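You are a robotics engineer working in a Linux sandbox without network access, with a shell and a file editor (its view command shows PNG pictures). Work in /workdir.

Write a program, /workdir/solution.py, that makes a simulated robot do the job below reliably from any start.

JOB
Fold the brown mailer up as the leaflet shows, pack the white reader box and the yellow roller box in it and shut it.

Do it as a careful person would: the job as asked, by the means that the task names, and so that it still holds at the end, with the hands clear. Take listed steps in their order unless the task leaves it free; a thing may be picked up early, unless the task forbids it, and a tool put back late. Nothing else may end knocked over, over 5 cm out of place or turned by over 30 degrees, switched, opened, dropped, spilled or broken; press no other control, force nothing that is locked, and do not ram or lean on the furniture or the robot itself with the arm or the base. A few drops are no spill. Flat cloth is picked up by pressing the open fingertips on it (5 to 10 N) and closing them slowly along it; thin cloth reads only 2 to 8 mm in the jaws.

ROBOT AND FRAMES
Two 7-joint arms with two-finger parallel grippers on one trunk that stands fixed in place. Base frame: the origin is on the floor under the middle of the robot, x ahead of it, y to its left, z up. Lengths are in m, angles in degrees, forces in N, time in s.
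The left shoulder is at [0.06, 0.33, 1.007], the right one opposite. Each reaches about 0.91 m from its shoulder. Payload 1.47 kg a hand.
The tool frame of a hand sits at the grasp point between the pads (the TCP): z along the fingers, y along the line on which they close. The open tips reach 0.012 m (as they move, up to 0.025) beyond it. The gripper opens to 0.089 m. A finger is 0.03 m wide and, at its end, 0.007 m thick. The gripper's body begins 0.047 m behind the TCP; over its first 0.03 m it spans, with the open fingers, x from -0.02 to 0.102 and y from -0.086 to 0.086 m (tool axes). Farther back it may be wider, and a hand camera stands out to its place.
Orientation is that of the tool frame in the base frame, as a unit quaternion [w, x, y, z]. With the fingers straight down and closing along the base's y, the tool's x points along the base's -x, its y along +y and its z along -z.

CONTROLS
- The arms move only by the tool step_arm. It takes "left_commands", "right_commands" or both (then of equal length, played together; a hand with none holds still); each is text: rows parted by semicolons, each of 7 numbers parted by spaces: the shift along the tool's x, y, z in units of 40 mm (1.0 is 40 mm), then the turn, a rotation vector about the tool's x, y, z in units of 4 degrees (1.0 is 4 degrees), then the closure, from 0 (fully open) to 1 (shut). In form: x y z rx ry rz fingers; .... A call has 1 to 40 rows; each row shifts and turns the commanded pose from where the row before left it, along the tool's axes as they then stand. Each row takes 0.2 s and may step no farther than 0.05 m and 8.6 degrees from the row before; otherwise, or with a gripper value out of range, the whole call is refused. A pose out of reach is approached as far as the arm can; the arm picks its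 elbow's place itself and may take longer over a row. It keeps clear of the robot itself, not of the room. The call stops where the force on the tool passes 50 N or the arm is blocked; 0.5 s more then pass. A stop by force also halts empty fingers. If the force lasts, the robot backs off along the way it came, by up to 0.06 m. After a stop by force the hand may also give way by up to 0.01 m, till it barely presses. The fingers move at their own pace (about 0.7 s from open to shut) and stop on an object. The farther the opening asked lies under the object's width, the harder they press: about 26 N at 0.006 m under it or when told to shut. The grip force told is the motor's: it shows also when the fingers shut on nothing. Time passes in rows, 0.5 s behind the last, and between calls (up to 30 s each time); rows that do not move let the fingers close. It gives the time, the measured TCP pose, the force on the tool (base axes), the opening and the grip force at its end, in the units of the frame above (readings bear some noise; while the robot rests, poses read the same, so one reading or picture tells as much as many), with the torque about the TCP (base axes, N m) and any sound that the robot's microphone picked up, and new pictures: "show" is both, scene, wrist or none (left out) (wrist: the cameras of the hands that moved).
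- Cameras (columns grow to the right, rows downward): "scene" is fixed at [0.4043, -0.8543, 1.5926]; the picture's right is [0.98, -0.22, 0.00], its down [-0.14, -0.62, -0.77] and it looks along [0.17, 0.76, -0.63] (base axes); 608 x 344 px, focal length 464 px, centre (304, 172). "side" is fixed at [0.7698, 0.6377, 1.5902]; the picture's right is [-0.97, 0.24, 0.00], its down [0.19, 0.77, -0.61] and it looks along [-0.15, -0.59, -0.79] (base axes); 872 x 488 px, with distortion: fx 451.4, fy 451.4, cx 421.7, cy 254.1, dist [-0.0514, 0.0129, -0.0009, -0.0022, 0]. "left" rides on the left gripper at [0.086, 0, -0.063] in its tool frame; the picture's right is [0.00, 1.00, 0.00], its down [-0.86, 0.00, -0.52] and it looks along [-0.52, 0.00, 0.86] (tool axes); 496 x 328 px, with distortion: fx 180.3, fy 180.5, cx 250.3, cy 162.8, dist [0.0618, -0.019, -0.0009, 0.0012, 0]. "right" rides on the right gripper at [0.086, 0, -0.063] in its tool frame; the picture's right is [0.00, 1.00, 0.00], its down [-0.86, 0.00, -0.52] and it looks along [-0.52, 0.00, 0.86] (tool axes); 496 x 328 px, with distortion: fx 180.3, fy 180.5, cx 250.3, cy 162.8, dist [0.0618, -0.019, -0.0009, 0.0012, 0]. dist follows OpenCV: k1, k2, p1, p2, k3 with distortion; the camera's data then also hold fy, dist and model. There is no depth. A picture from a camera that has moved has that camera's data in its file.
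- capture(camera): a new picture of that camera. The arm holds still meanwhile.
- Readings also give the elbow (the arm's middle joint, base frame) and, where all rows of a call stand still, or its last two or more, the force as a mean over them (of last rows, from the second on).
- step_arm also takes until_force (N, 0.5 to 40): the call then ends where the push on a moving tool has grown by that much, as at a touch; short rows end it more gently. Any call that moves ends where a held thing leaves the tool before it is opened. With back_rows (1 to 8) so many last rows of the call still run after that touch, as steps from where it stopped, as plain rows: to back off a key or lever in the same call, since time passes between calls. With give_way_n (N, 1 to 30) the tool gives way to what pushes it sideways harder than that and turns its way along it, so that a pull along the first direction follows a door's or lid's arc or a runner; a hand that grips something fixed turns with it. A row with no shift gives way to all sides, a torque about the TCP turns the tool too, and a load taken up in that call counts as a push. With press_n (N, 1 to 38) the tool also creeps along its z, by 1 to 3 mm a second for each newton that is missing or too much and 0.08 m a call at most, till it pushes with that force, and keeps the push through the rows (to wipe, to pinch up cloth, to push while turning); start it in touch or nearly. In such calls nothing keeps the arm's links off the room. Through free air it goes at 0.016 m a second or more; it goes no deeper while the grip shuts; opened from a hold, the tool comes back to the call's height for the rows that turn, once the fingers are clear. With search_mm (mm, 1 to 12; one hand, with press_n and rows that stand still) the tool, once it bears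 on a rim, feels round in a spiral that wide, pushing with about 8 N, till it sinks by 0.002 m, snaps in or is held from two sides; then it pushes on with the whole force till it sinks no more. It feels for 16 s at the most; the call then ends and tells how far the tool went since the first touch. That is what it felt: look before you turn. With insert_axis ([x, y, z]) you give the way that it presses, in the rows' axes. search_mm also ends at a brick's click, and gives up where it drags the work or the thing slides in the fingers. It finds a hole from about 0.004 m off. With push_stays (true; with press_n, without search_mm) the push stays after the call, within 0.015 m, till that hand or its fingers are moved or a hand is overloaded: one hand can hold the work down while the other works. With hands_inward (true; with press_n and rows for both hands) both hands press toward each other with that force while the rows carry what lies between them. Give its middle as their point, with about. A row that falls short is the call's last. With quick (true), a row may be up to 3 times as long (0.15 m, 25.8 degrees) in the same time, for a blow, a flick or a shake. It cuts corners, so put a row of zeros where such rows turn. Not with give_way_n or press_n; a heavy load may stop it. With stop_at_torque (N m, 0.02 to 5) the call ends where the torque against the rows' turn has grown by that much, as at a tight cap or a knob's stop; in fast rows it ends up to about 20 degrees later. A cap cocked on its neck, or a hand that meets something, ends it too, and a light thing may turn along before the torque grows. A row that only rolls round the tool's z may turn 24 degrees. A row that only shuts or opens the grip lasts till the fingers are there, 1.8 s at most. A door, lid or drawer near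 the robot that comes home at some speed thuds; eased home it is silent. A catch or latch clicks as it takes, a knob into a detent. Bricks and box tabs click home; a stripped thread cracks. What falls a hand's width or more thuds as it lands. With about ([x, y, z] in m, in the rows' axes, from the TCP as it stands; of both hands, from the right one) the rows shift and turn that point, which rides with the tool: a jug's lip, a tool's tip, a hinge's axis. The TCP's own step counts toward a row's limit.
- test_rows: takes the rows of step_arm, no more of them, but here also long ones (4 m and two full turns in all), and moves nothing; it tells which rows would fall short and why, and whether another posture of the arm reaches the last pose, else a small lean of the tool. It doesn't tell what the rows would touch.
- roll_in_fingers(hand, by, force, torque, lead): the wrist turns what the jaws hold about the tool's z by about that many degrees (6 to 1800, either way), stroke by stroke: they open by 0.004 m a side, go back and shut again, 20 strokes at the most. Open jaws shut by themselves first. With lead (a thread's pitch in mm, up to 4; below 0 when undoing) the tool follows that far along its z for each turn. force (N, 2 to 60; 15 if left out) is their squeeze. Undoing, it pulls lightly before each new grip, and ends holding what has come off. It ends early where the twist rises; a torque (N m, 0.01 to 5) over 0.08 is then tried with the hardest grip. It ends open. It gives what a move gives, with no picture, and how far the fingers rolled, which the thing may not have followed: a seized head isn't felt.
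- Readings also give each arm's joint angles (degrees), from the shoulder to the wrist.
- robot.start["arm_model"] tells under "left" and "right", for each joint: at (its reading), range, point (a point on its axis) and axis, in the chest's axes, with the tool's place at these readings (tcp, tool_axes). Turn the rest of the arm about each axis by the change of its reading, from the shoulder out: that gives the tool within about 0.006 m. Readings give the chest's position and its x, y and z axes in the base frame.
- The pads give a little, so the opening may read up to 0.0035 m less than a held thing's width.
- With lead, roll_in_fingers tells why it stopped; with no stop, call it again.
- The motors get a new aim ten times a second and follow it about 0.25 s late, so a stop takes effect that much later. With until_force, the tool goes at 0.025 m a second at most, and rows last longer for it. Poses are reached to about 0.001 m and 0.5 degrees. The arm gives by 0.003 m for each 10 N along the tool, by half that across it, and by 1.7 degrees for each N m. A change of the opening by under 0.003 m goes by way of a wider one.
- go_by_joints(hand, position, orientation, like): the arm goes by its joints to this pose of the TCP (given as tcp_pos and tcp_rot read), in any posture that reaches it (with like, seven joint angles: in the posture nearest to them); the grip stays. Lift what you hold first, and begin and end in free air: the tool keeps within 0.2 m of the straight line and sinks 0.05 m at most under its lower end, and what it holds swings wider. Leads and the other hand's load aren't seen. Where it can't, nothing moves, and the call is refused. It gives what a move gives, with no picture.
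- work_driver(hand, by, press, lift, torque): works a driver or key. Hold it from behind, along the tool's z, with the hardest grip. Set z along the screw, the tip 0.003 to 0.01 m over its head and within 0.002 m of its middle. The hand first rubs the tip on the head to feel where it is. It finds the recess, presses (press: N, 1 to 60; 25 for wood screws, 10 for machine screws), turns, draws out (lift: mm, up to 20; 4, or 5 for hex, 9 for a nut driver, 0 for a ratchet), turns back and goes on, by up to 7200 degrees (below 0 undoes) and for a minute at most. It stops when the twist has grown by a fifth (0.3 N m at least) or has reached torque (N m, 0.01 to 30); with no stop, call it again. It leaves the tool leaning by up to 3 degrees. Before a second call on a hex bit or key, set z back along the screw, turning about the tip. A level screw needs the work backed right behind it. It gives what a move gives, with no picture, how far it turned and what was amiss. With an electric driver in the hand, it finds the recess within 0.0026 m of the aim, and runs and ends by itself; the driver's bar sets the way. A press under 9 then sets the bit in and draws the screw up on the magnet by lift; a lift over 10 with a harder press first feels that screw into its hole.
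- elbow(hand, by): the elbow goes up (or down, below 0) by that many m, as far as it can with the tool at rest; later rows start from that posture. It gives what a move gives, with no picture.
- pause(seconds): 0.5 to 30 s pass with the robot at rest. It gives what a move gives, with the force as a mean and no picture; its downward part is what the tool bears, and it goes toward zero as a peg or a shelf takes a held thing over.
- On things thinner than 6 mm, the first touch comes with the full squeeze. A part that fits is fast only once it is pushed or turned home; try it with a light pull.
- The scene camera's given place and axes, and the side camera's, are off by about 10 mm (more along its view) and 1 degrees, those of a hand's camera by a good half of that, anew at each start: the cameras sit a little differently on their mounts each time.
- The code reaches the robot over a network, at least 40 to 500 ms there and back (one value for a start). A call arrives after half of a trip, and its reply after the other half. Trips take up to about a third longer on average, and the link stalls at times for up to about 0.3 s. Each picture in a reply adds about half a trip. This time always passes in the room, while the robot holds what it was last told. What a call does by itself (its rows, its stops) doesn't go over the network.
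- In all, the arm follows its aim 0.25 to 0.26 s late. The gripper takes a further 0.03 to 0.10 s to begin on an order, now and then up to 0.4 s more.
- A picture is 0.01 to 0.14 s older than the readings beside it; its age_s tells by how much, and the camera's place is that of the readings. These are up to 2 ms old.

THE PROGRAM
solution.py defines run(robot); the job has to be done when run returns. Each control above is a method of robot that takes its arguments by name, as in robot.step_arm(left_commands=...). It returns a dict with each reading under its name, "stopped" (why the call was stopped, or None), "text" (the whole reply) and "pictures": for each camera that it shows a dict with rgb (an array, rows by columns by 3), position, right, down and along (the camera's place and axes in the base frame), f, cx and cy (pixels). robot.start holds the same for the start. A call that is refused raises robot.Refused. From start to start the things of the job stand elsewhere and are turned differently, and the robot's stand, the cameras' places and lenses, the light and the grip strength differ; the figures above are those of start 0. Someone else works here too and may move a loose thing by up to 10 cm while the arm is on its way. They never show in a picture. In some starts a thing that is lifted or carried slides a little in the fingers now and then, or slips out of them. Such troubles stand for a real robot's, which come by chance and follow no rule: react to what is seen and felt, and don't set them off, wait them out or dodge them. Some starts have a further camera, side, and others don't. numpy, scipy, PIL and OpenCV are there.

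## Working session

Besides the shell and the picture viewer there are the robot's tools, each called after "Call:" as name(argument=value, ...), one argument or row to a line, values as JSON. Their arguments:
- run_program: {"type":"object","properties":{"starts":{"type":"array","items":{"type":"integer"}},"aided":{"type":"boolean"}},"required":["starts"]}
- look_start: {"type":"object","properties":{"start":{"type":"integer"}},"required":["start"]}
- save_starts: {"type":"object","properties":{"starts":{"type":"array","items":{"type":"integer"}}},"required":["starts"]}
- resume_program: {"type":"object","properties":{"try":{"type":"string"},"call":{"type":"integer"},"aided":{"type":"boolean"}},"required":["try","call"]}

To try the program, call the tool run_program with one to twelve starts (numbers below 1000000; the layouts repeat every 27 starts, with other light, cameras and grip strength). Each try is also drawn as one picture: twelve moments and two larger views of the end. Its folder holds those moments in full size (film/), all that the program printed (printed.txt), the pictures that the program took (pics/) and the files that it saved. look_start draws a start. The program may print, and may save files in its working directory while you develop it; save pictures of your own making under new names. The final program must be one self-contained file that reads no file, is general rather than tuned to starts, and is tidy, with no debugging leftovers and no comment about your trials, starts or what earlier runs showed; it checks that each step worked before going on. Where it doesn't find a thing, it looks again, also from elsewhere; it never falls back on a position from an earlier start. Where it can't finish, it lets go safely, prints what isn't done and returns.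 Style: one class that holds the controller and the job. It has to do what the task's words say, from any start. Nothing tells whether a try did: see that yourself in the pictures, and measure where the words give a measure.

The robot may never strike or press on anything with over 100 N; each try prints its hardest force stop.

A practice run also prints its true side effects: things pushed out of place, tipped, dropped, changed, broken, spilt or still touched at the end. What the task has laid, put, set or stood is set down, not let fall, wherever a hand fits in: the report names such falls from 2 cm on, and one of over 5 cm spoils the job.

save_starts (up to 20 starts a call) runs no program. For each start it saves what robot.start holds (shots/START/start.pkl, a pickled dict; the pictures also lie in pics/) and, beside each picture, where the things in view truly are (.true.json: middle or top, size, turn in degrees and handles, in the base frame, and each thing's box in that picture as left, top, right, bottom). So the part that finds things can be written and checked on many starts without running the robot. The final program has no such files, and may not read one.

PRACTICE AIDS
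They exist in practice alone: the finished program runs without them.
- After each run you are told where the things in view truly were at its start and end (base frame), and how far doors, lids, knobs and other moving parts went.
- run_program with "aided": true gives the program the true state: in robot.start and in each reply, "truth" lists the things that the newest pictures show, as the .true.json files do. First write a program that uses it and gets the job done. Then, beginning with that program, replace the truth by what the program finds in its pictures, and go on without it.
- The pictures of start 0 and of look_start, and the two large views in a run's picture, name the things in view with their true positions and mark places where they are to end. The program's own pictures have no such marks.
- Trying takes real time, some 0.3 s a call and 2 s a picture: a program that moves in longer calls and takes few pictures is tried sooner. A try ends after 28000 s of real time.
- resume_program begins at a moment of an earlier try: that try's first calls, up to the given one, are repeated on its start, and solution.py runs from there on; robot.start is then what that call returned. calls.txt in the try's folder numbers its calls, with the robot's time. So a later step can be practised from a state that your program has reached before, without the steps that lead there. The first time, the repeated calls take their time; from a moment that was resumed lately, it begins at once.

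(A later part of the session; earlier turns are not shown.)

```bash
cd /workdir; cat src/60_pack.py src/90_run.py
```

```text
    # ---------------------------------------------------------------- packing

    @staticmethod
    def over_bench(point, camera, rise, width, lean, tilt=0):
        """Waypoint with the lowest corner of the open fingertips just over a point of the bench, plus a rise.

        The point and the camera's bearing are in the robot's frame."""
        axes = yawed(camera) @ rotation((1, 0, 0), tilt) @ downward(0, lean, 0)
        height = max(2.5 + 15 * sind(abs(lean)) + (width / 2 + 4.6) * sind(abs(tilt)), 6.5) + rise
        closure = closure_for(width)
        return np.array([point[0], point[1], BENCH + height]) - axes[:, 2] * tip_reach(closure), axes, closure

    def clearance(self, waypoint):
        """How far a hand stays from the mailer and from other things, which are taken to be as tall as they are wide."""
        middles = waypoint[0] + HAND_SPHERES[:, :3] @ waypoint[1].T
        to_card = np.linalg.norm(middles[:, None] - self.rims(self.state())[0], axis=2).min(1)
        heights = 6 * ndimage.distance_transform_edt(self.blocked) + 20 * self.blocked
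        cells = (middles[:, :2] - (AREA[0][0], AREA[1][0])) / 5
        over = middles[:, 2] - BENCH - ndimage.map_coordinates(heights, cells.T, order=1, mode='nearest')
        return (np.minimum(to_card, over) - HAND_SPHERES[:, 3]).min()

    def choose_grasp(self, box):
        """Hand, camera bearing, lean and tilt with which a box can be gripped across its width."""
        nearer = RIGHT if box['middle'][1] < self.origin[1] else LEFT
        for side in (nearer, -nearer):
            for lean, tilt, skew in GRASPS:
                for camera in sorted((box['yaw'] + skew, box['yaw'] + skew + 180), key=cosd):
                    low, high = (self.over_bench(box['middle'], camera, rise, 50, lean, tilt) for rise in (0, 90))
                    if abs(self.wrist_roll(side, low)) < 168 and self.clearance(low) > 3 and all(
                            self.posture(side, (position + (position - self.shoulder(side)) / 60, axes))[1] < 1
                            for position, axes, _ in (low, high)):
                        return side, camera, lean, tilt
        raise RuntimeError('the box is out of reach')

    def swivel(self, side, start, end):
        """Waypoints from one to another, with the wrist rolling the way that its range allows."""
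        bearings = [np.degrees(np.arctan2(axes[1, 0], axes[0, 0])) for _, axes, _ in (start, end)]
        roll = self.wrist_roll(side, end) - self.wrist_roll(side, start)
        turn = roll + wrap(bearings[1] - bearings[0] - roll)
        return [(start[0] + (end[0] - start[0]) * share,
                 yawed(turn * share) @ blend(start[1], yawed(-turn) @ end[1], share), end[2])
                for share in np.linspace(0, 1, 2 + int(abs(turn) // 34))[1:]]

    def search_box(self, name):
        """Look for a box in the mailer and on both sides of it."""
        for side in HAND:
            self.ready(side, 0)
        for stations in (((110, -40, 0), (240, 120, 90)), ((350, -60, 0), (350, 150, 60))):
            views = []
            for u, v, camera in stations:
                self.move({side: [self.at((u, v, 270), downward(camera), side=side)] for side in HAND})
                views += self.shots(RIGHT, LEFT)
            self.boxes[name] = self.find_box(name, views)
            if self.boxes[name]:
                break
        for side in HAND:
            self.park(side, 260)
        if not self.boxes[name]:
            raise RuntimeError('the %s is not in sight' % name)

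    def pick_up(self, name):
        """Look at a box from above, grip it and lift it. Gives the hand and its lean."""
        for _ in range(4):
            if not self.boxes[name]:
                self.search_box(name)
            expected = self.boxes[name]
            side, camera, lean, tilt = self.choose_grasp(expected)
            self.park(-side, 260)
            self.park(side, 280)
            above = self.over_bench(expected['middle'], camera, 90, JAWS, lean, tilt)
            self.move({side: self.swivel(side, self.here(side), self.shifted(above, (0, 0, 70))) + [above]})
            box = self.boxes[name] = self.find_box(name, self.shots(side))
            if box and np.linalg.norm(box['middle'] - expected['middle']) < 20 > abs(wrap(box['yaw'] - expected['yaw'], 180)):
                camera += wrap(box['yaw'] - expected['yaw'], 180)
                width = box['size'][1]

                def around(rise, gap):
                    return self.over_bench(box['middle'], camera, rise, width + gap, lean, tilt)

                self.move({side: [around(rise, 18) for rise in (60, 40, box['size'][2] + 4)]})
                self.move({side: [around(0, 18)]}, until_force=8)
                if not self.reading['stopped']:
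                    self.move({side: [around(0, gap) for gap in (8, 2, -8, -8)]})
                    self.move({side: [self.here(side, (0, 0, rise)) for rise in (5, 20, 42)]})
                    if abs(self.opening(side) - width) < 5:
                        return side, lean
                self.boxes[name] = None
                self.move({side: [self.here(side, closure=closure_for(width + 18))] * 2})
            self.move({side: [self.here(side, (0, 0, 110))]})
        raise RuntimeError('the %s could not be picked up' % name)

    def carry(self, name, side, path):
        """Take the held box along waypoints, and make sure that it is still held."""
        self.move({side: [(position, axes, self.closure[side]) for position, axes, _ in path]})
        if abs(self.opening(side) - self.boxes[name]['size'][1]) > 4:
            self.boxes[name] = None
            raise RuntimeError('the %s has slipped from the fingers' % name)

    def set_down(self, name, side, point, camera, lean):
        """Lower the held box till it stands, let go of it and lift the hand."""
        width = self.boxes[name]['size'][1]
        self.carry(name, side, [self.over_bench(point, camera, rise, width, lean) for rise in (45, 25, 14)])
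        self.move({side: [self.over_bench(point, camera, -2, width, lean)[:2] + (self.closure[side],)]}, until_force=4)
        self.move({side: [self.here(side, (0, 0, rise), closure_for(width + 10)) for rise in (0, 0, 1, 25, 60, 110)]})
        self.boxes[name] = dict(self.boxes[name], middle=np.array([*point[:2], BENCH + 9]), yaw=camera)

    def set_aside(self, name, side, lean):
        """Put the held box on the nearest free spot that its hand reaches well."""
        grid, taken = self.bench_grid(5), self.blocked | self.reserved
        for other, box in self.boxes.items():
            if box and other != name:
                taken = taken | self.covered(box, 5)
        room = 5 * ndimage.distance_transform_edt(~taken)
        reach = np.linalg.norm((grid - self.shoulder(side))[..., :2], axis=-1)
        cost = (np.linalg.norm(grid - self.boxes[name]['middle'], axis=-1) + 30 * np.maximum(58 - room, 0)
                + 5 * np.maximum(np.abs(reach - 490) - 150, 0))
        spot = grid[np.unravel_index(cost.argmin(), cost.shape)]
        outward = spot - self.shoulder(side)
        camera = np.degrees(np.arctan2(outward[1], outward[0])) + np.clip(self.wrist_roll(side, self.here(side)), -150, 150)
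        self.carry(name, side, self.swivel(side, self.here(side), self.over_bench(spot, camera, 45, 40, lean)))
        self.set_down(name, side, spot, camera, lean)

    def packed(self, name):
        box = self.boxes[name]
        return box is not None and (np.abs(self.axes.T @ (box['middle'] - self.origin))[:2] < (80, 45)).all()

    def pack(self, name):
        """Fetch a box, carry it round the raised lid and set it down in the mailer."""
        if not self.boxes[name]:
            self.search_box(name)
        if self.packed(name):
            return
        side, lean = self.pick_up(name)
        if lean < 10:
            self.set_aside(name, side, lean)
            side, lean = self.pick_up(name)
        camera, u = self.yaw - 90, GOODS[name]['u']

        def over(point, rise, turn=0):
            return self.over_bench(self.origin + self.axes @ (*point, 0), camera - side * turn, rise, 40, lean)

        start_u, start_v, _ = self.tip(side)
        way = np.sign(start_u)
        path = [self.here(side, (way * max(310 - abs(start_u), 0) if start_v > -100 else 0, 0, 0))]
        path += self.swivel(side, path[0], over((way * 310, -40), 50, 35))
        self.carry(name, side, path + [over((way * 170, -20), 85, 20), over((u, -10), 85)])
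        self.look()
        self.set_down(name, side, self.origin + self.axes @ (u, 3, 0), camera, lean)
        self.move({side: [self.at((u, 20, 190), downward(-90, 8, -90), 0)]})
        self.boxes[name] = self.find_box(name, self.shots(side))
        self.move({side: [self.station(side, -120, 260)]})
        if not self.packed(name):
            raise RuntimeError('the %s is not to be seen in the mailer' % name)

    # ---------------------------------------------------------------- the job

    def stages(self):
        return [
            ('place the blank', self.place_blank),
            ('fold up the front wall', self.fold_front_wall),
            ('start the back crease', self.start_back_crease),
            ('fold up the back wall', self.fold_back_wall),
            ('fold in the right ears', self.fold_ears, RIGHT),
            ('fold in the left ears', self.fold_ears, LEFT),
            ('raise the left side flap', self.raise_side, LEFT),
            ('raise the right side flap', self.raise_side, RIGHT),
            ('stand the walls upright', self.square_walls),
            ('roll in the right wall', self.roll_right_side),
            ('roll in the left wall', self.roll_left_side),
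            *(('pack the ' + name, self.pack, name) for name in GOODS),
            ('fold the tuck flap', self.fold_tuck_flap),
            ('fold the right wing', self.fold_wing, RIGHT),
            ('fold the left wing', self.fold_wing, LEFT),
            ('shut the lid', self.shut_lid),
        ]

    def let_go(self):
        """Take both hands off the work and up to their stations."""
        for side in sorted(HAND, key=lambda side: self.holds[side] is not None):
            try:
                self.release(side)
            except (RuntimeError, self.robot.Refused) as trouble:
                print('While letting go:', trouble)
        if self.angle['right inner wall'] < 60:
            for name in PANELS:
                self.angle[name] = min([self.angle[name]] + [rest for end, rest in RESTS.items() if name.endswith(end)])

    def attempt(self, what, stage, *arguments):
        """Carry out a stage; after a mishap let go and begin it again. Tells whether it has worked."""
        for _ in range(3):
            try:
                stage(*arguments)
                return True
            except (RuntimeError, self.robot.Refused) as trouble:
                print('Trying to %s: %s' % (what, trouble))
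                self.let_go()
        return False

    def run(self):
        stages = self.stages()
        for index, stage in enumerate(stages):
            if not self.attempt(*stage):
                print('Not done:', ', '.join(stage[0] for stage in stages[index:]))
                return
        print('The mailer is folded, packed and shut.')


def run(robot):
    MailerJob(robot).run()
```

```bash
cd /workdir; cat src/00_head.py src/05_model.py src/10_motion.py
```

```text
"""Fold a roll-end mailer, pack the reader box and the roller box in it and shut it.

Lengths are in mm and angles in degrees. The mailer's frame has its origin on the bench under the
middle of the base panel, u to the right, v toward the lid and z up. A waypoint is a tuple of the
TCP's position, the tool's axes (both in the robot's frame) and the closure of the jaws.
"""
import cv2
import numpy as np
from scipy import ndimage, sparse
from scipy.sparse.csgraph import dijkstra
from scipy.spatial.transform import Rotation

BENCH = 740.0
BENCH_COLOUR = (58, 120, 133)
CARD = 3.0
JAWS = 88.9
AREA = ((120, 1000), (-620, 620))  # the part of the bench that is searched, in x and y
ARM_STIFFNESS = 2.4  # N per mm
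ARM_SHOVE = 0.23  # mm per N that a hand which presses down strays away from its shoulder
RIGHT, LEFT = 1, -1
HAND = {RIGHT: 'right', LEFT: 'left'}

# Creases of the blank, and the heights and lengths that follow from them.
SIDE_U, WALL_V, HINGE_Z = 98.3, 56.5, 1.2
OUTER, TOP, STRIP = 61.0, 6.9, 128.0
LID_Z, LID, WING_U, EAR_U = 62.0, 109.7, 86.6, 95.0
RIM_U, RIM_Z = 95.0, 63.5
RESTS = {'front wall': 74, 'back wall': 65, 'ear': 76, 'outer wall': 42}  # how far up they stay by themselves
EAR_GAIN = 1.1  # degrees that a wall rises for each mm that the tip of its ear goes down
LANDED = 5.4  # height of the fingertips on the ears when they stand on the base
NOTCH = (131.0, 129.0)  # where a finger fits loosely between a back ear and a wing
FARTHEST_WRIST = {RIGHT: (270, 228), LEFT: (-30, 176)}  # u and v of each wrist when its arm is most stretched
EASY_REACH = 680.0  # level distance from a shoulder to its wrist

# Outlines beside the blank over which the fingers pass low while they fold it.
ELBOW_ROOM = (((-255, -35), (255, -35), (255, 15), (-255, 15)), ((-90, 200), (125, 200), (125, 250), (90, 292), (-90, 292)),
              ((-165, -125), (165, -125), (165, 105), (-165, 105)))

# The things to pack: the colour of each, the share of it that the label leaves, how well a find must match
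# (2 is perfect), its size, and its place in the mailer along u.
GOODS = {
    'white reader box': dict(colour='white', share=0.85, match=1.55, size=(56, 40, 18), u=27),
    'yellow roller box': dict(colour='yellow', share=0.2, match=1.33, size=(78, 30, 18), u=-26),
}

# Ways to take a box, the best first: the wrist's lean toward the camera, its tilt across, and the jaws' skew.
# Only a hand that leans toward its camera fits under the raised lid.
GRASPS = ([(lean, tilt, skew) for skew in (0, 15, -15) for tilt in (0, 12, -12) for lean in (12, 20)]
          + [(lean, tilt, 0) for tilt in (0, 12, -12) for lean in (0, -15, -30)])

# Spheres that enclose a hand behind its fingers: middle in tool axes, and radius.
HAND_SPHERES = np.array([[90, 0, -78, 28], [0, 0, -100, 60], [0, 52, -50, 22], [0, -52, -50, 22], [0, 0, -200, 48]])
NARROW = (15, 0, 0)  # the narrow side of the fingertips, in tool axes

# Corners of the shut fingertips in tool axes, from the middle of their end.
FINGER_CORNERS = np.array([[x, side * y, -h] for x in (-15, 15) for side in (-1, 1)
                           for y, h in ((4.6, 0), (11.5, 7.5))])


def sind(angle):
    return np.sin(np.radians(angle))


def cosd(angle):
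    return np.cos(np.radians(angle))


def heading(angle):
    return np.array([cosd(angle), sind(angle)])


def wrap(angle, period=360):
    return (angle + period / 2) % period - period / 2


def rotation(axis, angle):
    """Matrix that turns about a unit axis."""
    x, y, z = axis
    cross = np.array([[0, -z, y], [z, 0, -x], [-y, x, 0]])
    return np.eye(3) + sind(angle) * cross + (1 - cosd(angle)) * cross @ cross


def yawed(angle):
    return rotation((0, 0, 1), angle)


def blend(first, second, share):
    """Axes part of the way from the first to the second."""
    return first @ Rotation.from_rotvec(share * Rotation.from_matrix(first.T @ second).as_rotvec()).as_matrix()


def downward(camera, lean=0, toward=0):
    """Tool axes with the fingers down, the camera on one bearing and the wrist leaning toward another."""
    return yawed(toward) @ rotation((0, 1, 0), lean) @ yawed(camera - toward) @ np.diag([1., -1, -1])


def sideways(wrist, camera):
    """Tool axes with the wrist in one direction from the fingers and the camera nearest to another."""
    z = -np.array(wrist, float) / np.linalg.norm(wrist)
    x = np.array(camera, float) - z * (z @ camera)
    x /= np.linalg.norm(x)
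    return np.column_stack([x, np.cross(z, x), z])


def tip_reach(closure):
    """How far the fingertips stand out beyond the TCP."""
    return np.sqrt(55 ** 2 - (JAWS * (1 - closure) / 2 - 9) ** 2) - 30.04


def closure_for(width):
    return 1 - width / JAWS


def touching(point, push, axes):
    """Place of the shut fingertips at which they just reach a card's face at the point."""
    push = np.array(push, float) / np.linalg.norm(push)
    return np.array(point, float) - push * (CARD / 2 + (FINGER_CORNERS @ axes.T @ push).max())



def swung(angle, radius):
    """Distance out from its crease and height of a point on the outer face of a raised wall."""
    return radius * cosd(angle) + 1.3 * sind(angle), HINGE_Z + radius * sind(angle) - 1.3 * cosd(angle)


def on_lid(angle, u, length, inward=0.0):
    """Point of the lid, tipped forward from upright by the angle: so far from its crease and off its middle plane."""
    return np.array([u, WALL_V - length * sind(angle) - inward * cosd(angle),
                     LID_Z + length * cosd(angle) - inward * sind(angle)])

def blank_panels():
    """Each panel of the flat blank: its parent, a point of its crease, the way out from it, and its outline.

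    The base has no parent; its angle tells how far it has tipped up about the back crease."""
    def both(half):
        return half + [(-u, v) for u, v in reversed(half)]

    panels = {
        'base': (None, (0, WALL_V), (0, -1), both([(SIDE_U, -WALL_V), (SIDE_U, WALL_V)])),
        'front wall': ('base', (0, -WALL_V), (0, -1), both(
            [(EAR_U, -WALL_V), (EAR_U, -116.7), (11, -116.7), (9.5, -111.2), (5.5, -107.2)])),
        'back wall': ('base', (0, WALL_V), (0, 1), both([(EAR_U, WALL_V), (EAR_U, 117.3)])),
        'lid': ('back wall', (0, 117.3), (0, 1), both([(WING_U, 117.3), (WING_U, 227)])),
        'tuck flap': ('lid', (0, 227), (0, 1), both([(82, 227), (82, 259), (79, 270), (71, 278), (60, 281)])),
    }
    ear = [(EAR_U, 59.5), (147, 59.5), (147, 99), (122, 114), (EAR_U, 115)]
    wing = [(WING_U, 121), (110, 131), (128, 148), (139, 167), (139, 203), (WING_U, 221)]
    inner = [(166.2, 53.5), (224.5, 51), (224.5, 41), (227, 40), (227, 20), (224.5, 19)]
    for side, hand in HAND.items():
        half = {
            'front ear': ('front wall', EAR_U, [(u, -v) for u, v in ear]),
            'back ear': ('back wall', EAR_U, ear),
            'lid wing': ('lid', WING_U, wing),
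            'outer wall': ('base', SIDE_U, [(SIDE_U, -57.5), (159.3, -57.5), (159.3, 57.5), (SIDE_U, 57.5)]),
            'wall top': (hand + ' outer wall', 159.3, [(159.3, -57.5), (166.2, -53.5), (166.2, 53.5), (159.3, 57.5)]),
            'inner wall': (hand + ' wall top', 166.2, inner + [(u, -v) for u, v in reversed(inner)]),
        }
        for name, (parent, crease, outline) in half.items():
            panels[hand + ' ' + name] = (parent, (side * crease, 0), (side, 0), [(side * u, v) for u, v in outline])
    return panels


def rim_points(outline, spacing=4):
    """Points along a closed outline in the card's middle plane, and the outline's direction at each."""
    points, tangents = [], []
    for start, end in zip(np.array(outline, float), np.roll(outline, -1, axis=0)):
        length = np.linalg.norm(end - start)
        count = int(np.ceil(length / spacing))
        points += [start + (end - start) * (index + 0.5) / count for index in range(count)]
        tangents += [(end - start) / length] * count
    return np.c_[points, np.full(len(points), CARD / 2)], np.c_[tangents, np.zeros(len(points))]


PANELS = blank_panels()
RIMS = {name: rim_points(panel[3]) for name, panel in PANELS.items()}

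class MailerJob:
    """Controller of both arms and the steps of the job. A step that goes wrong raises RuntimeError."""

    def __init__(self, robot):
        self.robot = robot
        self.reading = robot.start
        self.arms = robot.start['arm_model']
        self.chest = np.array(robot.start['chest position']) * 1000
        self.aim = {side: self.pose(side) for side in HAND}
        self.unsure = {side: False for side in HAND}
        self.closure = {side: 0.0 for side in HAND}
        self.mount = {hand: np.zeros(6) for hand in HAND.values()}
        self.holds = {side: None for side in HAND}
        self.clicks = 0
        self.angle = {name: 0.0 for name in PANELS}
        self.boxes = {name: None for name in GOODS}
        self.blocked = self.reserved = np.zeros(self.bench_grid(5).shape[:2], bool)
        self.set_frame((450, 0), -90)

    # ---------------------------------------------------------------- frames and readings

    def set_frame(self, middle, yaw):
        self.origin = np.array([middle[0], middle[1], BENCH])
        self.yaw = yaw
        self.axes = yawed(yaw)

    def pose(self, side):
        w, x, y, z = self.reading[HAND[side] + '_tcp_rot']
        return np.array(self.reading[HAND[side] + '_tcp_pos']) * 1000, Rotation.from_quat([x, y, z, w]).as_matrix()

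    def opening(self, side):
        return self.reading[HAND[side] + '_opening'] * 1000

    def force(self, side):
        return self.axes.T @ self.reading[HAND[side] + '_force']

    def tip(self, side, offset=(0, 0, 0)):
        """Measured place of the fingertips in the mailer's frame."""
        position, axes = self.pose(side)
        reach = tip_reach(closure_for(self.opening(side)))
        return self.axes.T @ (position + axes @ (np.array(offset) + [0, 0, reach]) - self.origin)

    def at(self, point, axes, closure=1, offset=(0, 0, 0), side=RIGHT, place=None):
        """Waypoint that puts the fingertips, plus an offset in tool axes, at a point of the mailer's frame.

        With side LEFT everything is mirrored, so that one description serves both halves.
        With a place (x, y and yaw) the mailer is thought to lie there."""
        x, y, yaw = (*self.origin[:2], self.yaw) if place is None else place
        frame, flip = yawed(yaw) @ np.diag([side, 1, 1]), np.diag([1, side, 1])
        axes = frame @ axes @ flip
        reach = flip @ offset + [0, 0, tip_reach(closure)]
        return (x, y, BENCH) + frame @ point - axes @ reach, axes, closure

    def here(self, side, shift=(0, 0, 0), closure=None):
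        """The hand's present aim, shifted in the mailer's frame."""
        position, axes = self.aim[side]
        return position + self.axes @ shift, axes, self.closure[side] if closure is None else closure

    def shifted(self, waypoint, shift):
        return waypoint[0] + self.axes @ shift, waypoint[1], waypoint[2]

    def turned(self, waypoint, point, axis, angle):
        """The waypoint turned about a line of the mailer's frame."""
        turn = rotation(self.axes @ axis, angle)
        pivot = self.origin + self.axes @ point
        return pivot + turn @ (waypoint[0] - pivot), turn @ waypoint[1], waypoint[2]

    # ---------------------------------------------------------------- arm model

    def chain(self, side, joints):
        """TCP, tool axes, and a point and the direction of each joint's axis."""
        arm = self.arms[HAND[side]]
        turn, shift, points, directions = np.eye(3), np.zeros(3), [], []
        for point, axis, rest, joint in zip(arm['point'], arm['axis'], arm['at'], joints):
            point, axis = np.array(point) * 1000 + self.chest, np.array(axis) / np.linalg.norm(axis)
            points.append(turn @ point + shift)
            directions.append(turn @ axis)
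            step = rotation(axis, joint - rest)
            shift, turn = shift + turn @ (point - step @ point), turn @ step
        tcp = turn @ (np.array(arm['tcp']) * 1000 + self.chest) + shift
        return tcp, turn @ np.array(arm['tool_axes']).T, np.array(points), np.array(directions)

    def shoulder(self, side):
        return np.array(self.arms[HAND[side]]['point'][0]) * 1000 + self.chest

    def outward(self, side):
        """Level direction from the shoulder to the hand."""
        way = (self.aim[side][0] - self.shoulder(side)) * (1, 1, 0)
        return way / np.linalg.norm(way)

    def posture(self, side, waypoint):
        """Joint angles for a waypoint with the elbow up and the wrist bent down, and by how much they miss it."""
        arm = self.arms[HAND[side]]
        low, high = np.array(arm['range']).T + [[3], [-3]]
        low[5] = 0
        toward = waypoint[0] - self.shoulder(side)
        bearing = np.sign(arm['axis'][0][2]) * np.degrees(np.arctan2(toward[1], toward[0]))
        best = None
        for roll in (0, -115, 115):
            joints = np.array([bearing, 25, 0, 90, 0, 55, roll], float)
            for step in range(30):
                tcp, axes, points, directions = self.chain(side, joints)
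                error = np.r_[waypoint[0] - tcp, 200 * Rotation.from_matrix(waypoint[1] @ axes.T).as_rotvec()]
                jacobian = np.vstack([np.cross(directions, tcp - points).T, 200 * directions.T])
                jacobian[:, 2] = 0
                change = np.degrees(np.linalg.solve(jacobian.T @ jacobian + 100 * np.eye(7), jacobian.T @ error))
                joints = np.clip(joints + change * min(1, 25 / (np.abs(change).max() + 1e-9)), low, high)
                if np.abs(change).max() < 0.02:
                    break
            miss = np.linalg.norm(error)
            if best is None or miss < best[1]:
                best = joints, miss
            if miss < 0.5:
                break
        return best

    # ---------------------------------------------------------------- motion

    def note(self, reading):
        self.reading = reading
        self.clicks += sum(line.count('click') for line in reading['text'].split('\n') if line.startswith('heard'))

    def rows(self, paths):
        """Rows of step_arm that take the hands through their waypoints in step."""
        rows = {side: [] for side in paths}
        now = {side: self.aim[side] for side in paths}
        for index in range(max(map(len, paths.values()))):
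            goal = {side: path[min(index, len(path) - 1)] for side, path in paths.items()}
            shift = {side: goal[side][0] - now[side][0] for side in paths}
            turn = {side: Rotation.from_matrix(now[side][1].T @ goal[side][1]).as_rotvec(degrees=True)
                    for side in paths}
            count = 1
            for side in paths:
                rolls = np.linalg.norm(turn[side][:2]) < 1e-4 and np.linalg.norm(shift[side]) < 1e-4
                need = max(np.linalg.norm(shift[side]) / 40, np.linalg.norm(turn[side]) / (23.5 if rolls else 8.5))
                count = max(count, int(np.ceil(need - 1e-6)))
            for side in paths:
                axes = now[side][1]
                for _ in range(count):
                    row = [*(axes.T @ shift[side] / count / 40), *(turn[side] / count / 4), goal[side][2]]
                    rows[side].append(' '.join('%.5f' % number for number in row))
                    axes = axes @ Rotation.from_rotvec(turn[side] / count, degrees=True).as_matrix()
            now = goal
        return rows

    def move(self, paths, **options):
        """Run each hand through its list of waypoints."""
        rows = self.rows(paths)
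        short = False
        for first in range(0, len(next(iter(rows.values()))), 40):
            commands = {HAND[side] + '_commands': ';'.join(lines[first:first + 40]) for side, lines in rows.items()}
            self.note(self.robot.step_arm(**commands, **options))
            short = short or 'out of reach' in self.reading['text']
            if self.reading['stopped']:
                break
        stopped = self.reading['stopped']
        for side, path in paths.items():
            position, axes = self.pose(side)
            push = np.array(self.reading[HAND[side] + '_force'])
            self.closure[side] = path[-1][2]
            if stopped or short or 'press_n' in options:
                strain = push / ARM_STIFFNESS + ARM_SHOVE * push[2] * self.outward(side)
                self.aim[side], self.unsure[side] = (position - strain, axes), True
            elif self.unsure[side] and np.linalg.norm(push) < 2:
                self.aim[side], self.unsure[side] = (position, axes), False
            else:
                self.aim[side] = path[-1][:2]
        if stopped and 'held thing left' in stopped:
            self.move({side: self.rest_of(side, path) for side, path in paths.items()}, **options)
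        elif stopped and 'until_force' not in options:
            raise RuntimeError('the arm was stopped: ' + stopped)

    def strokes(self, side, *paths):
        """Run a hand through several paths. It lags behind its aim, so it reaches a turning point only at a path's end."""
        for path in paths:
            self.move({side: path})

    def rest_of(self, side, path):
        """The part of a path that lies ahead of the hand."""
        distances = [np.linalg.norm(waypoint[0] - self.aim[side][0]) for waypoint in path]
        return path[int(np.argmin(distances)):]

    def swing(self, side, waypoint):
        """Go to a waypoint in free air by the joints, which also unwinds the wrist."""
        x, y, z, w = Rotation.from_matrix(waypoint[1]).as_quat()
        try:
            self.note(self.robot.go_by_joints(hand=HAND[side], position=(waypoint[0] / 1000).tolist(),
                                              orientation=[float(w), float(x), float(y), float(z)],
                                              like=self.posture(side, waypoint)[0].tolist()))
        except self.robot.Refused as refusal:
            raise RuntimeError('the %s arm found no way: %s' % (HAND[side], refusal))
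        self.aim[side], self.unsure[side] = self.pose(side), False
        if self.reading['stopped']:
            raise RuntimeError('the arm was stopped: ' + self.reading['stopped'])

    def push(self, side, newtons, direction, waypoints, **options):
        """Creep in a direction of the mailer's frame till the hand pushes with that force."""
        axis = self.aim[side][1].T @ self.axes @ direction
        self.move({side: waypoints}, press_n=newtons, insert_axis=axis.tolist(), **options)

    def press(self, side, newtons, rows=6, want=None):
        """Press down and stay so. A pressing arm also shoves away from its shoulder, which is made up for.

        With want, the sideways force on the hand is then trimmed to that."""
        trim = -ARM_SHOVE * newtons * self.axes.T @ self.outward(side)
        if want is not None:
            trim[:2] -= 0.5 * np.array(want)
        shares = np.interp(range(rows), [1, rows - 3], [0, 1])
        self.push(side, newtons, (0, 0, -1), [self.here(side, trim * share) for share in shares], push_stays=True)
        for _ in range(0 if want is None else 2):
            excess = self.force(side)[:2] - want
            if np.linalg.norm(excess) < 5:
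                break
            self.push(side, newtons, (0, 0, -1), [self.here(side, np.r_[0.45 * excess, 0])] * 3, push_stays=True)

    def settle(self, side, height, offset=(0, 0, 0)):
        """Bring the fingertips to a height more exactly than a plain move does."""
        for _ in range(3):
            error = height - self.tip(side, offset)[2]
            if abs(error) < 0.25:
                break
            self.move({side: [self.here(side, (0, 0, error))]})
```

```bash
cd /workdir; cat src/20_vision.py; ls runs/066_start1016; cat runs/066_start1016/printed.txt; grep -n "STAGE\|stage\|look" runs/066_start1016/log.txt | tail -40
```

```text
    # ---------------------------------------------------------------- pictures

    @staticmethod
    def bench_pixels(image):
        red, green, blue = cv2.split(image)
        light, depth = red + green + blue + 15, np.maximum(green - red, 1)
        hue = (blue - green) / depth
        teal = (depth > 0.06 * light) & (np.abs(hue - 0.2) < 0.7) & (light > 100)
        return teal & (np.abs(hue - np.median(np.r_[hue[teal], 0.2])) < 0.12 + 0.03 * light / depth)

    def view(self, camera, picture):
        """A picture with its camera's data, sorted by colour into card, bench and the rest.

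        The bench's known colour tells the camera's brightness and colour cast, most of which is taken out."""
        image = cv2.GaussianBlur(picture['rgb'].astype(np.float32), (0, 0), 0.6)
        cast = np.median(np.vstack([image[self.bench_pixels(image)] / BENCH_COLOUR, np.ones((1000, 3))]), 0)
        image /= cast ** 0.75
        red, green, blue = cv2.split(image)
        light = red + green + blue + 15
        warmth, greenness = (red - blue) / light, (green - (red + blue) / 2) / light
        window = np.ones((5, 5), np.uint8)
        return dict(
            camera=camera, bench=self.bench_pixels(image), dark=light < 130,
            card=(warmth > 0.05) & (warmth < 0.32) & (np.abs(greenness) < 0.045),
            white=(np.abs(warmth) < 0.06) & (np.abs(greenness) < 0.03) & (light > 220),
            yellow=(warmth > 0.12) & (greenness > 0.045),
            level=red - blue - (cv2.dilate(red - blue, window) + cv2.erode(red - blue, window)) / 2,
            position=np.array(picture['position']) * 1000,
            axes=np.column_stack([picture['right'], picture['down'], picture['along']]),
            focal=np.array([picture['f'], picture.get('fy', picture['f'])]),
            centre=np.array([picture['cx'], picture['cy']]), dist=picture.get('dist', np.zeros(5)))

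    def shots(self, *sides):
        """New views from the cameras of these hands."""
        return [self.view(HAND[side], self.robot.capture(camera=HAND[side])['pictures'][HAND[side]])
                for side in sides]

    def project(self, view, points, mount=None):
        """Pixels of points of the robot's frame, allowing for how the camera really sits on its mount."""
        mount = self.mount[view['camera']] if mount is None else mount
        local = ((points - view['position']) @ view['axes'] - mount[:3])
        local = local @ Rotation.from_rotvec(mount[3:], degrees=True).as_matrix()
        flat = local[..., :2] / np.maximum(local[..., 2:], np.linalg.norm(local[..., :2], axis=-1)[..., None] / 1.9)
        x, y = flat[..., 0], flat[..., 1]
        k1, k2, p1, p2, k3 = view['dist']
        square = x * x + y * y
        radial = 1 + square * (k1 + square * (k2 + square * k3))
        bent = np.stack([x * radial + 2 * p1 * x * y + p2 * (square + 2 * x * x),
                         y * radial + 2 * p2 * x * y + p1 * (square + 2 * y * y)], -1)
        return bent * view['focal'] + view['centre']

    @staticmethod
    def sample(image, pixels, outside=0.0):
        pixels = np.asarray(pixels, np.float32)
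        table = pixels.reshape(len(pixels), -1, 2)
        values = cv2.remap(image.astype(np.float32), table[..., 0], table[..., 1], cv2.INTER_LINEAR,
                           borderMode=cv2.BORDER_CONSTANT, borderValue=outside)
        return values.reshape(pixels.shape[:-1])

    # ---------------------------------------------------------------- the card model

    def state(self):
        return dict(self.angle, x=self.origin[0], y=self.origin[1], yaw=self.yaw)

    def adopt(self, state):
        self.angle = {name: float(state[name]) for name in PANELS}
        self.set_frame((state['x'], state['y']), state['yaw'])

    @staticmethod
    def placed(state):
        """For each panel, the turn and the shift that take it from the flat blank into the robot's frame."""
        frames = {}
        for name, (parent, crease, (out_u, out_v), _) in PANELS.items():
            turn, shift = frames[parent] if parent else (yawed(state['yaw']), np.array([state['x'], state['y'], BENCH]))
            fold, pivot = rotation((out_v, -out_u, 0), state[name]), np.array([*crease, CARD / 2])
            frames[name] = turn @ fold, shift + turn @ (pivot - fold @ pivot)
        return frames

    def rims(self, state):
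        """Points along the rims of all panels, the rims' directions, and the panels' normals."""
        frames = self.placed(state)
        parts = [(RIMS[name][0] @ turn.T + shift, RIMS[name][1] @ turn.T,
                  np.broadcast_to(turn[:, 2], RIMS[name][0].shape)) for name, (turn, shift) in frames.items()]
        return [np.vstack(part) for part in zip(*parts)]

    def silhouette(self, view, state, swell=1):
        points, _, normals = self.rims(state)
        mask = np.zeros(view['card'].shape, np.uint8)
        ends = np.cumsum([len(RIMS[name][0]) for name in PANELS])[:-1]
        for face in (-CARD / 2, CARD / 2):
            for outline in np.split(self.project(view, points + face * normals), ends):
                cv2.fillPoly(mask, [np.int32(np.round(outline * 8))], 1, shift=3)
        return cv2.dilate(mask, np.ones((swell, swell), np.uint8))

    def overlap(self, views, state):
        """How much card, less how much bench, the model covers."""
        total = 0
        for view in views:
            mask = self.silhouette(view, state) > 0
            total += 1.2 * view['card'][mask].sum() - 0.8 * view['bench'][mask].sum() - 0.2 * mask.sum()
        return total

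    def match_outline(self, view, state, reach):
        """Pair points of the model's outline with the nearest border of the card in a view.

        Gives the points' numbers, faces, outward directions, partners and weights, and how many showed at all."""
        points, tangents, normals = self.rims(state)
        pixels = self.project(view, points)
        along = self.project(view, points + tangents) - pixels
        scale = np.linalg.norm(along, axis=1) + 1e-9
        outward = np.c_[along[:, 1], -along[:, 0]] / scale[:, None]
        lift = ((self.project(view, points + normals * CARD / 2) - pixels) * outward).sum(1)
        steps = np.abs(lift)[:, None, None] + np.array([1.6, 3.2])[:, None]
        mask = self.silhouette(view, state)
        ahead, behind = (self.sample(mask, pixels[:, None] + way * steps * outward[:, None], 0.5).mean(1)
                         for way in (1, -1))
        index = np.flatnonzero((np.minimum(ahead, behind) < 0.05) & (np.maximum(ahead, behind) > 0.95))
        if not len(index):
            return None
        way = np.sign(behind - ahead)[index]
        outward, face = outward[index] * way[:, None], np.sign(lift[index] * way) * CARD / 2
        pixels = pixels[index] + outward * np.abs(lift[index])[:, None]

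        limit = np.maximum(reach * view['focal'][0] / np.linalg.norm(points[index] - view['position'], axis=1), 2)
        span = np.ceil(min(limit.max(), 25)) + 2
        offsets = np.arange(-span, span + 0.1, 0.5)
        probes = pixels[:, None] + offsets[:, None] * outward[:, None]
        level, card, bench, dark = (self.sample(view[name], probes, outside) for name, outside in
                                    (('level', 0), ('card', 0), ('bench', 0), ('dark', 1)))
        before, after = level[:, 4:-5], level[:, 5:-4]
        border = (before > 0) & (after <= 0) & (card[:, :-9] > 0.5) & (card[:, 9:] < 0.5)
        weight = border * np.where(bench[:, 9:] > 0.5, 1.0, np.where(dark[:, 9:] > 0.3, 0.0, 0.25))
        place = offsets[4:-5] + 0.5 * before / np.where(border, before - after, 1)
        merit = weight * np.maximum(1 - 0.8 * np.abs(place) / limit[:, None], 0) * (np.abs(place) < limit[:, None])
        best = np.arange(len(index)), merit.argmax(1)
        hit = merit[best] > 0
        middle = len(offsets) // 2
        showing = ((card + bench)[:, [middle - 5, middle + 5]] > 0.5).all(1) | hit
        partners = pixels + place[best][:, None] * outward
        weight = weight[best] * np.minimum(4 * scale[index], 2) / 2
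        return index[hit], face[hit], outward[hit], partners[hit], weight[hit], showing.sum()

    def fit(self, views, state, spread, calibrate=False, reaches=(12, 8, 5, 3, 2, 2)):
        """Refine the values named in spread, which says how far off each may be, till the outlines agree.

        Gives the new state and the share of the visible outline that agrees with it."""
        state, prior, names = dict(state), state, list(spread)
        cameras = sorted({view['camera'] for view in views}) if calibrate else []
        sigma = np.r_[list(spread.values()), [6, 6, 6, 0.7, 0.7, 0.7] * len(cameras)]
        for reach in reaches:
            offset = np.concatenate([[state[name] - prior[name] for name in names]]
                                    + [self.mount[camera] for camera in cameras])
            normal, gradient = np.diag(sigma ** -2.0), -offset / sigma ** 2
            models = [self.rims(state)] + [self.rims(dict(state, **{name: state[name] + 0.1})) for name in names]
            agreeing, showing = 0, 1
            for view in views:
                pairs = self.match_outline(view, state, reach)
                if pairs is None or not len(pairs[0]):
                    continue
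                index, face, outward, partners, weight, shown = pairs
                points = [model[0][index] + face[:, None] * model[2][index] for model in models]
                pixels = self.project(view, points[0])
                moved = [self.project(view, other) for other in points[1:]]
                for camera in cameras:
                    moved += [self.project(view, points[0], self.mount[camera] + step)
                              if camera == view['camera'] else pixels for step in 0.1 * np.eye(6)]
                jacobian = ((np.array(moved) - pixels) * outward).sum(2).T / 0.1
                error = ((partners - pixels) * outward).sum(1)
                pixel = np.linalg.norm(points[0] - view['position'], axis=1) / view['focal'][0]
                noise = np.hypot(0.5, 0.5 / pixel)
                weight = weight / (1 + (error / (noise * reach / 2)) ** 2) / noise ** 2 / 6
                normal = normal + jacobian.T @ (jacobian * weight[:, None])
                gradient = gradient + jacobian.T @ (weight * error)
                agreeing, showing = agreeing + (np.abs(error) < 2.5 * noise).sum(), showing + shown
            change = np.linalg.solve(normal, gradient)
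            for name, step in zip(names, change):
                state[name] += step
            for camera, step in zip(cameras, change[len(names):].reshape(-1, 6)):
                self.mount[camera] = self.mount[camera] + step
        return state, agreeing / showing

    def find_blank(self, views):
        """Place and yaw at which the flat blank's shape best matches the card seen on the bench."""
        grid = self.bench_grid(6, CARD)
        evidence = sum(self.sample(view['card'] * 1.0 - view['bench'], self.project(view, grid)) for view in views)
        evidence = np.pad(np.clip(evidence, -1, 1), 50).astype(np.float32)
        best = (0, None)
        for yaw in range(-180, 180, 4):
            shape = np.zeros((101, 101), np.uint8)
            for panel in PANELS.values():
                corners = np.array(panel[3]) @ yawed(yaw)[:2, :2].T / 6 + 50
                cv2.fillPoly(shape, [np.int32(np.round(corners[:, ::-1]))], 1)
            template = 2.0 * shape - cv2.dilate(shape, np.ones((7, 7), np.uint8))
            score = cv2.matchTemplate(evidence, template.astype(np.float32), cv2.TM_CCORR) / shape.sum()
            cell = np.unravel_index(score.argmax(), score.shape)
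            if score[cell] > best[0]:
                best = score[cell], dict({name: 0.0 for name in PANELS}, x=grid[cell][0], y=grid[cell][1], yaw=yaw)
        return best[1] if best[0] > 0.75 else None

    @staticmethod
    def bench_grid(cell, height=0.0):
        x, y = np.meshgrid(np.arange(*AREA[0], cell), np.arange(*AREA[1], cell), indexing='ij')
        return np.stack([x, y, np.full(x.shape, BENCH + height)], -1)
calls.txt
film
film.png
log.txt
look_047.1.pkl
look_060.1.pkl
look_072.3.pkl
look_079.7.pkl
look_090.6.pkl
look_103.3.pkl
look_111.4.pkl
look_132.2.pkl
look_145.4.pkl
look_175.5.pkl
look_179.3.pkl
look_186.1.pkl
look_203.8.pkl
look_211.9.pkl
look_218.7.pkl
look_236.5.pkl
look_245.8.pkl
look_259.3.pkl
look_277.9.pkl
look_284.1.pkl
look_296.7.pkl
look_305.8.pkl
look_337.4.pkl
look_350.9.pkl
look_355.8.pkl
look_385.5.pkl
look_400.4.pkl
look_457.4.pkl
look_500.3.pkl
look_524.6.pkl
look_536.9.pkl
look_558.1.pkl
look_570.7.pkl
look_579.6.pkl
look_587.8.pkl
look_600.0.pkl
look_615.9.pkl
look_650.9.pkl
pics
printed.txt
raw.txt
route.pkl
solution.py
stage0.pkl
stage1.pkl
stage10.pkl
stage11.pkl
stage12.pkl
stage13.pkl
stage14.pkl
stage15.pkl
stage16.pkl
stage2.pkl
stage3.pkl
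stage4.pkl
stage5.pkl
stage6.pkl
stage7.pkl
stage8.pkl
stage9.pkl
The mailer is folded, packed and shut.
1:== STAGE 0 place the blank 0.0
20:== STAGE 1 fold up the front wall 60.1
42:== STAGE 2 start the back crease 103.3
56:== STAGE 3 fold up the back wall 132.2
74:== STAGE 4 fold in the right ears 175.5
89:== STAGE 5 fold in the left ears 203.8
107:== STAGE 6 raise the left side flap 236.5
117:== STAGE 7 raise the right side flap 259.3
134:== STAGE 8 stand the walls upright 296.7
167:== STAGE 9 roll in the right wall 350.9
183:== STAGE 10 roll in the left wall 384.4
208:== STAGE 11 pack the white reader box 435.8
227:== STAGE 12 pack the yellow roller box 472.3
249:== STAGE 13 fold the tuck flap 517.7
261:== STAGE 14 fold the right wing 553.7
269:== STAGE 15 fold the left wing 570.7
284:== STAGE 16 shut the lid 600.0
```

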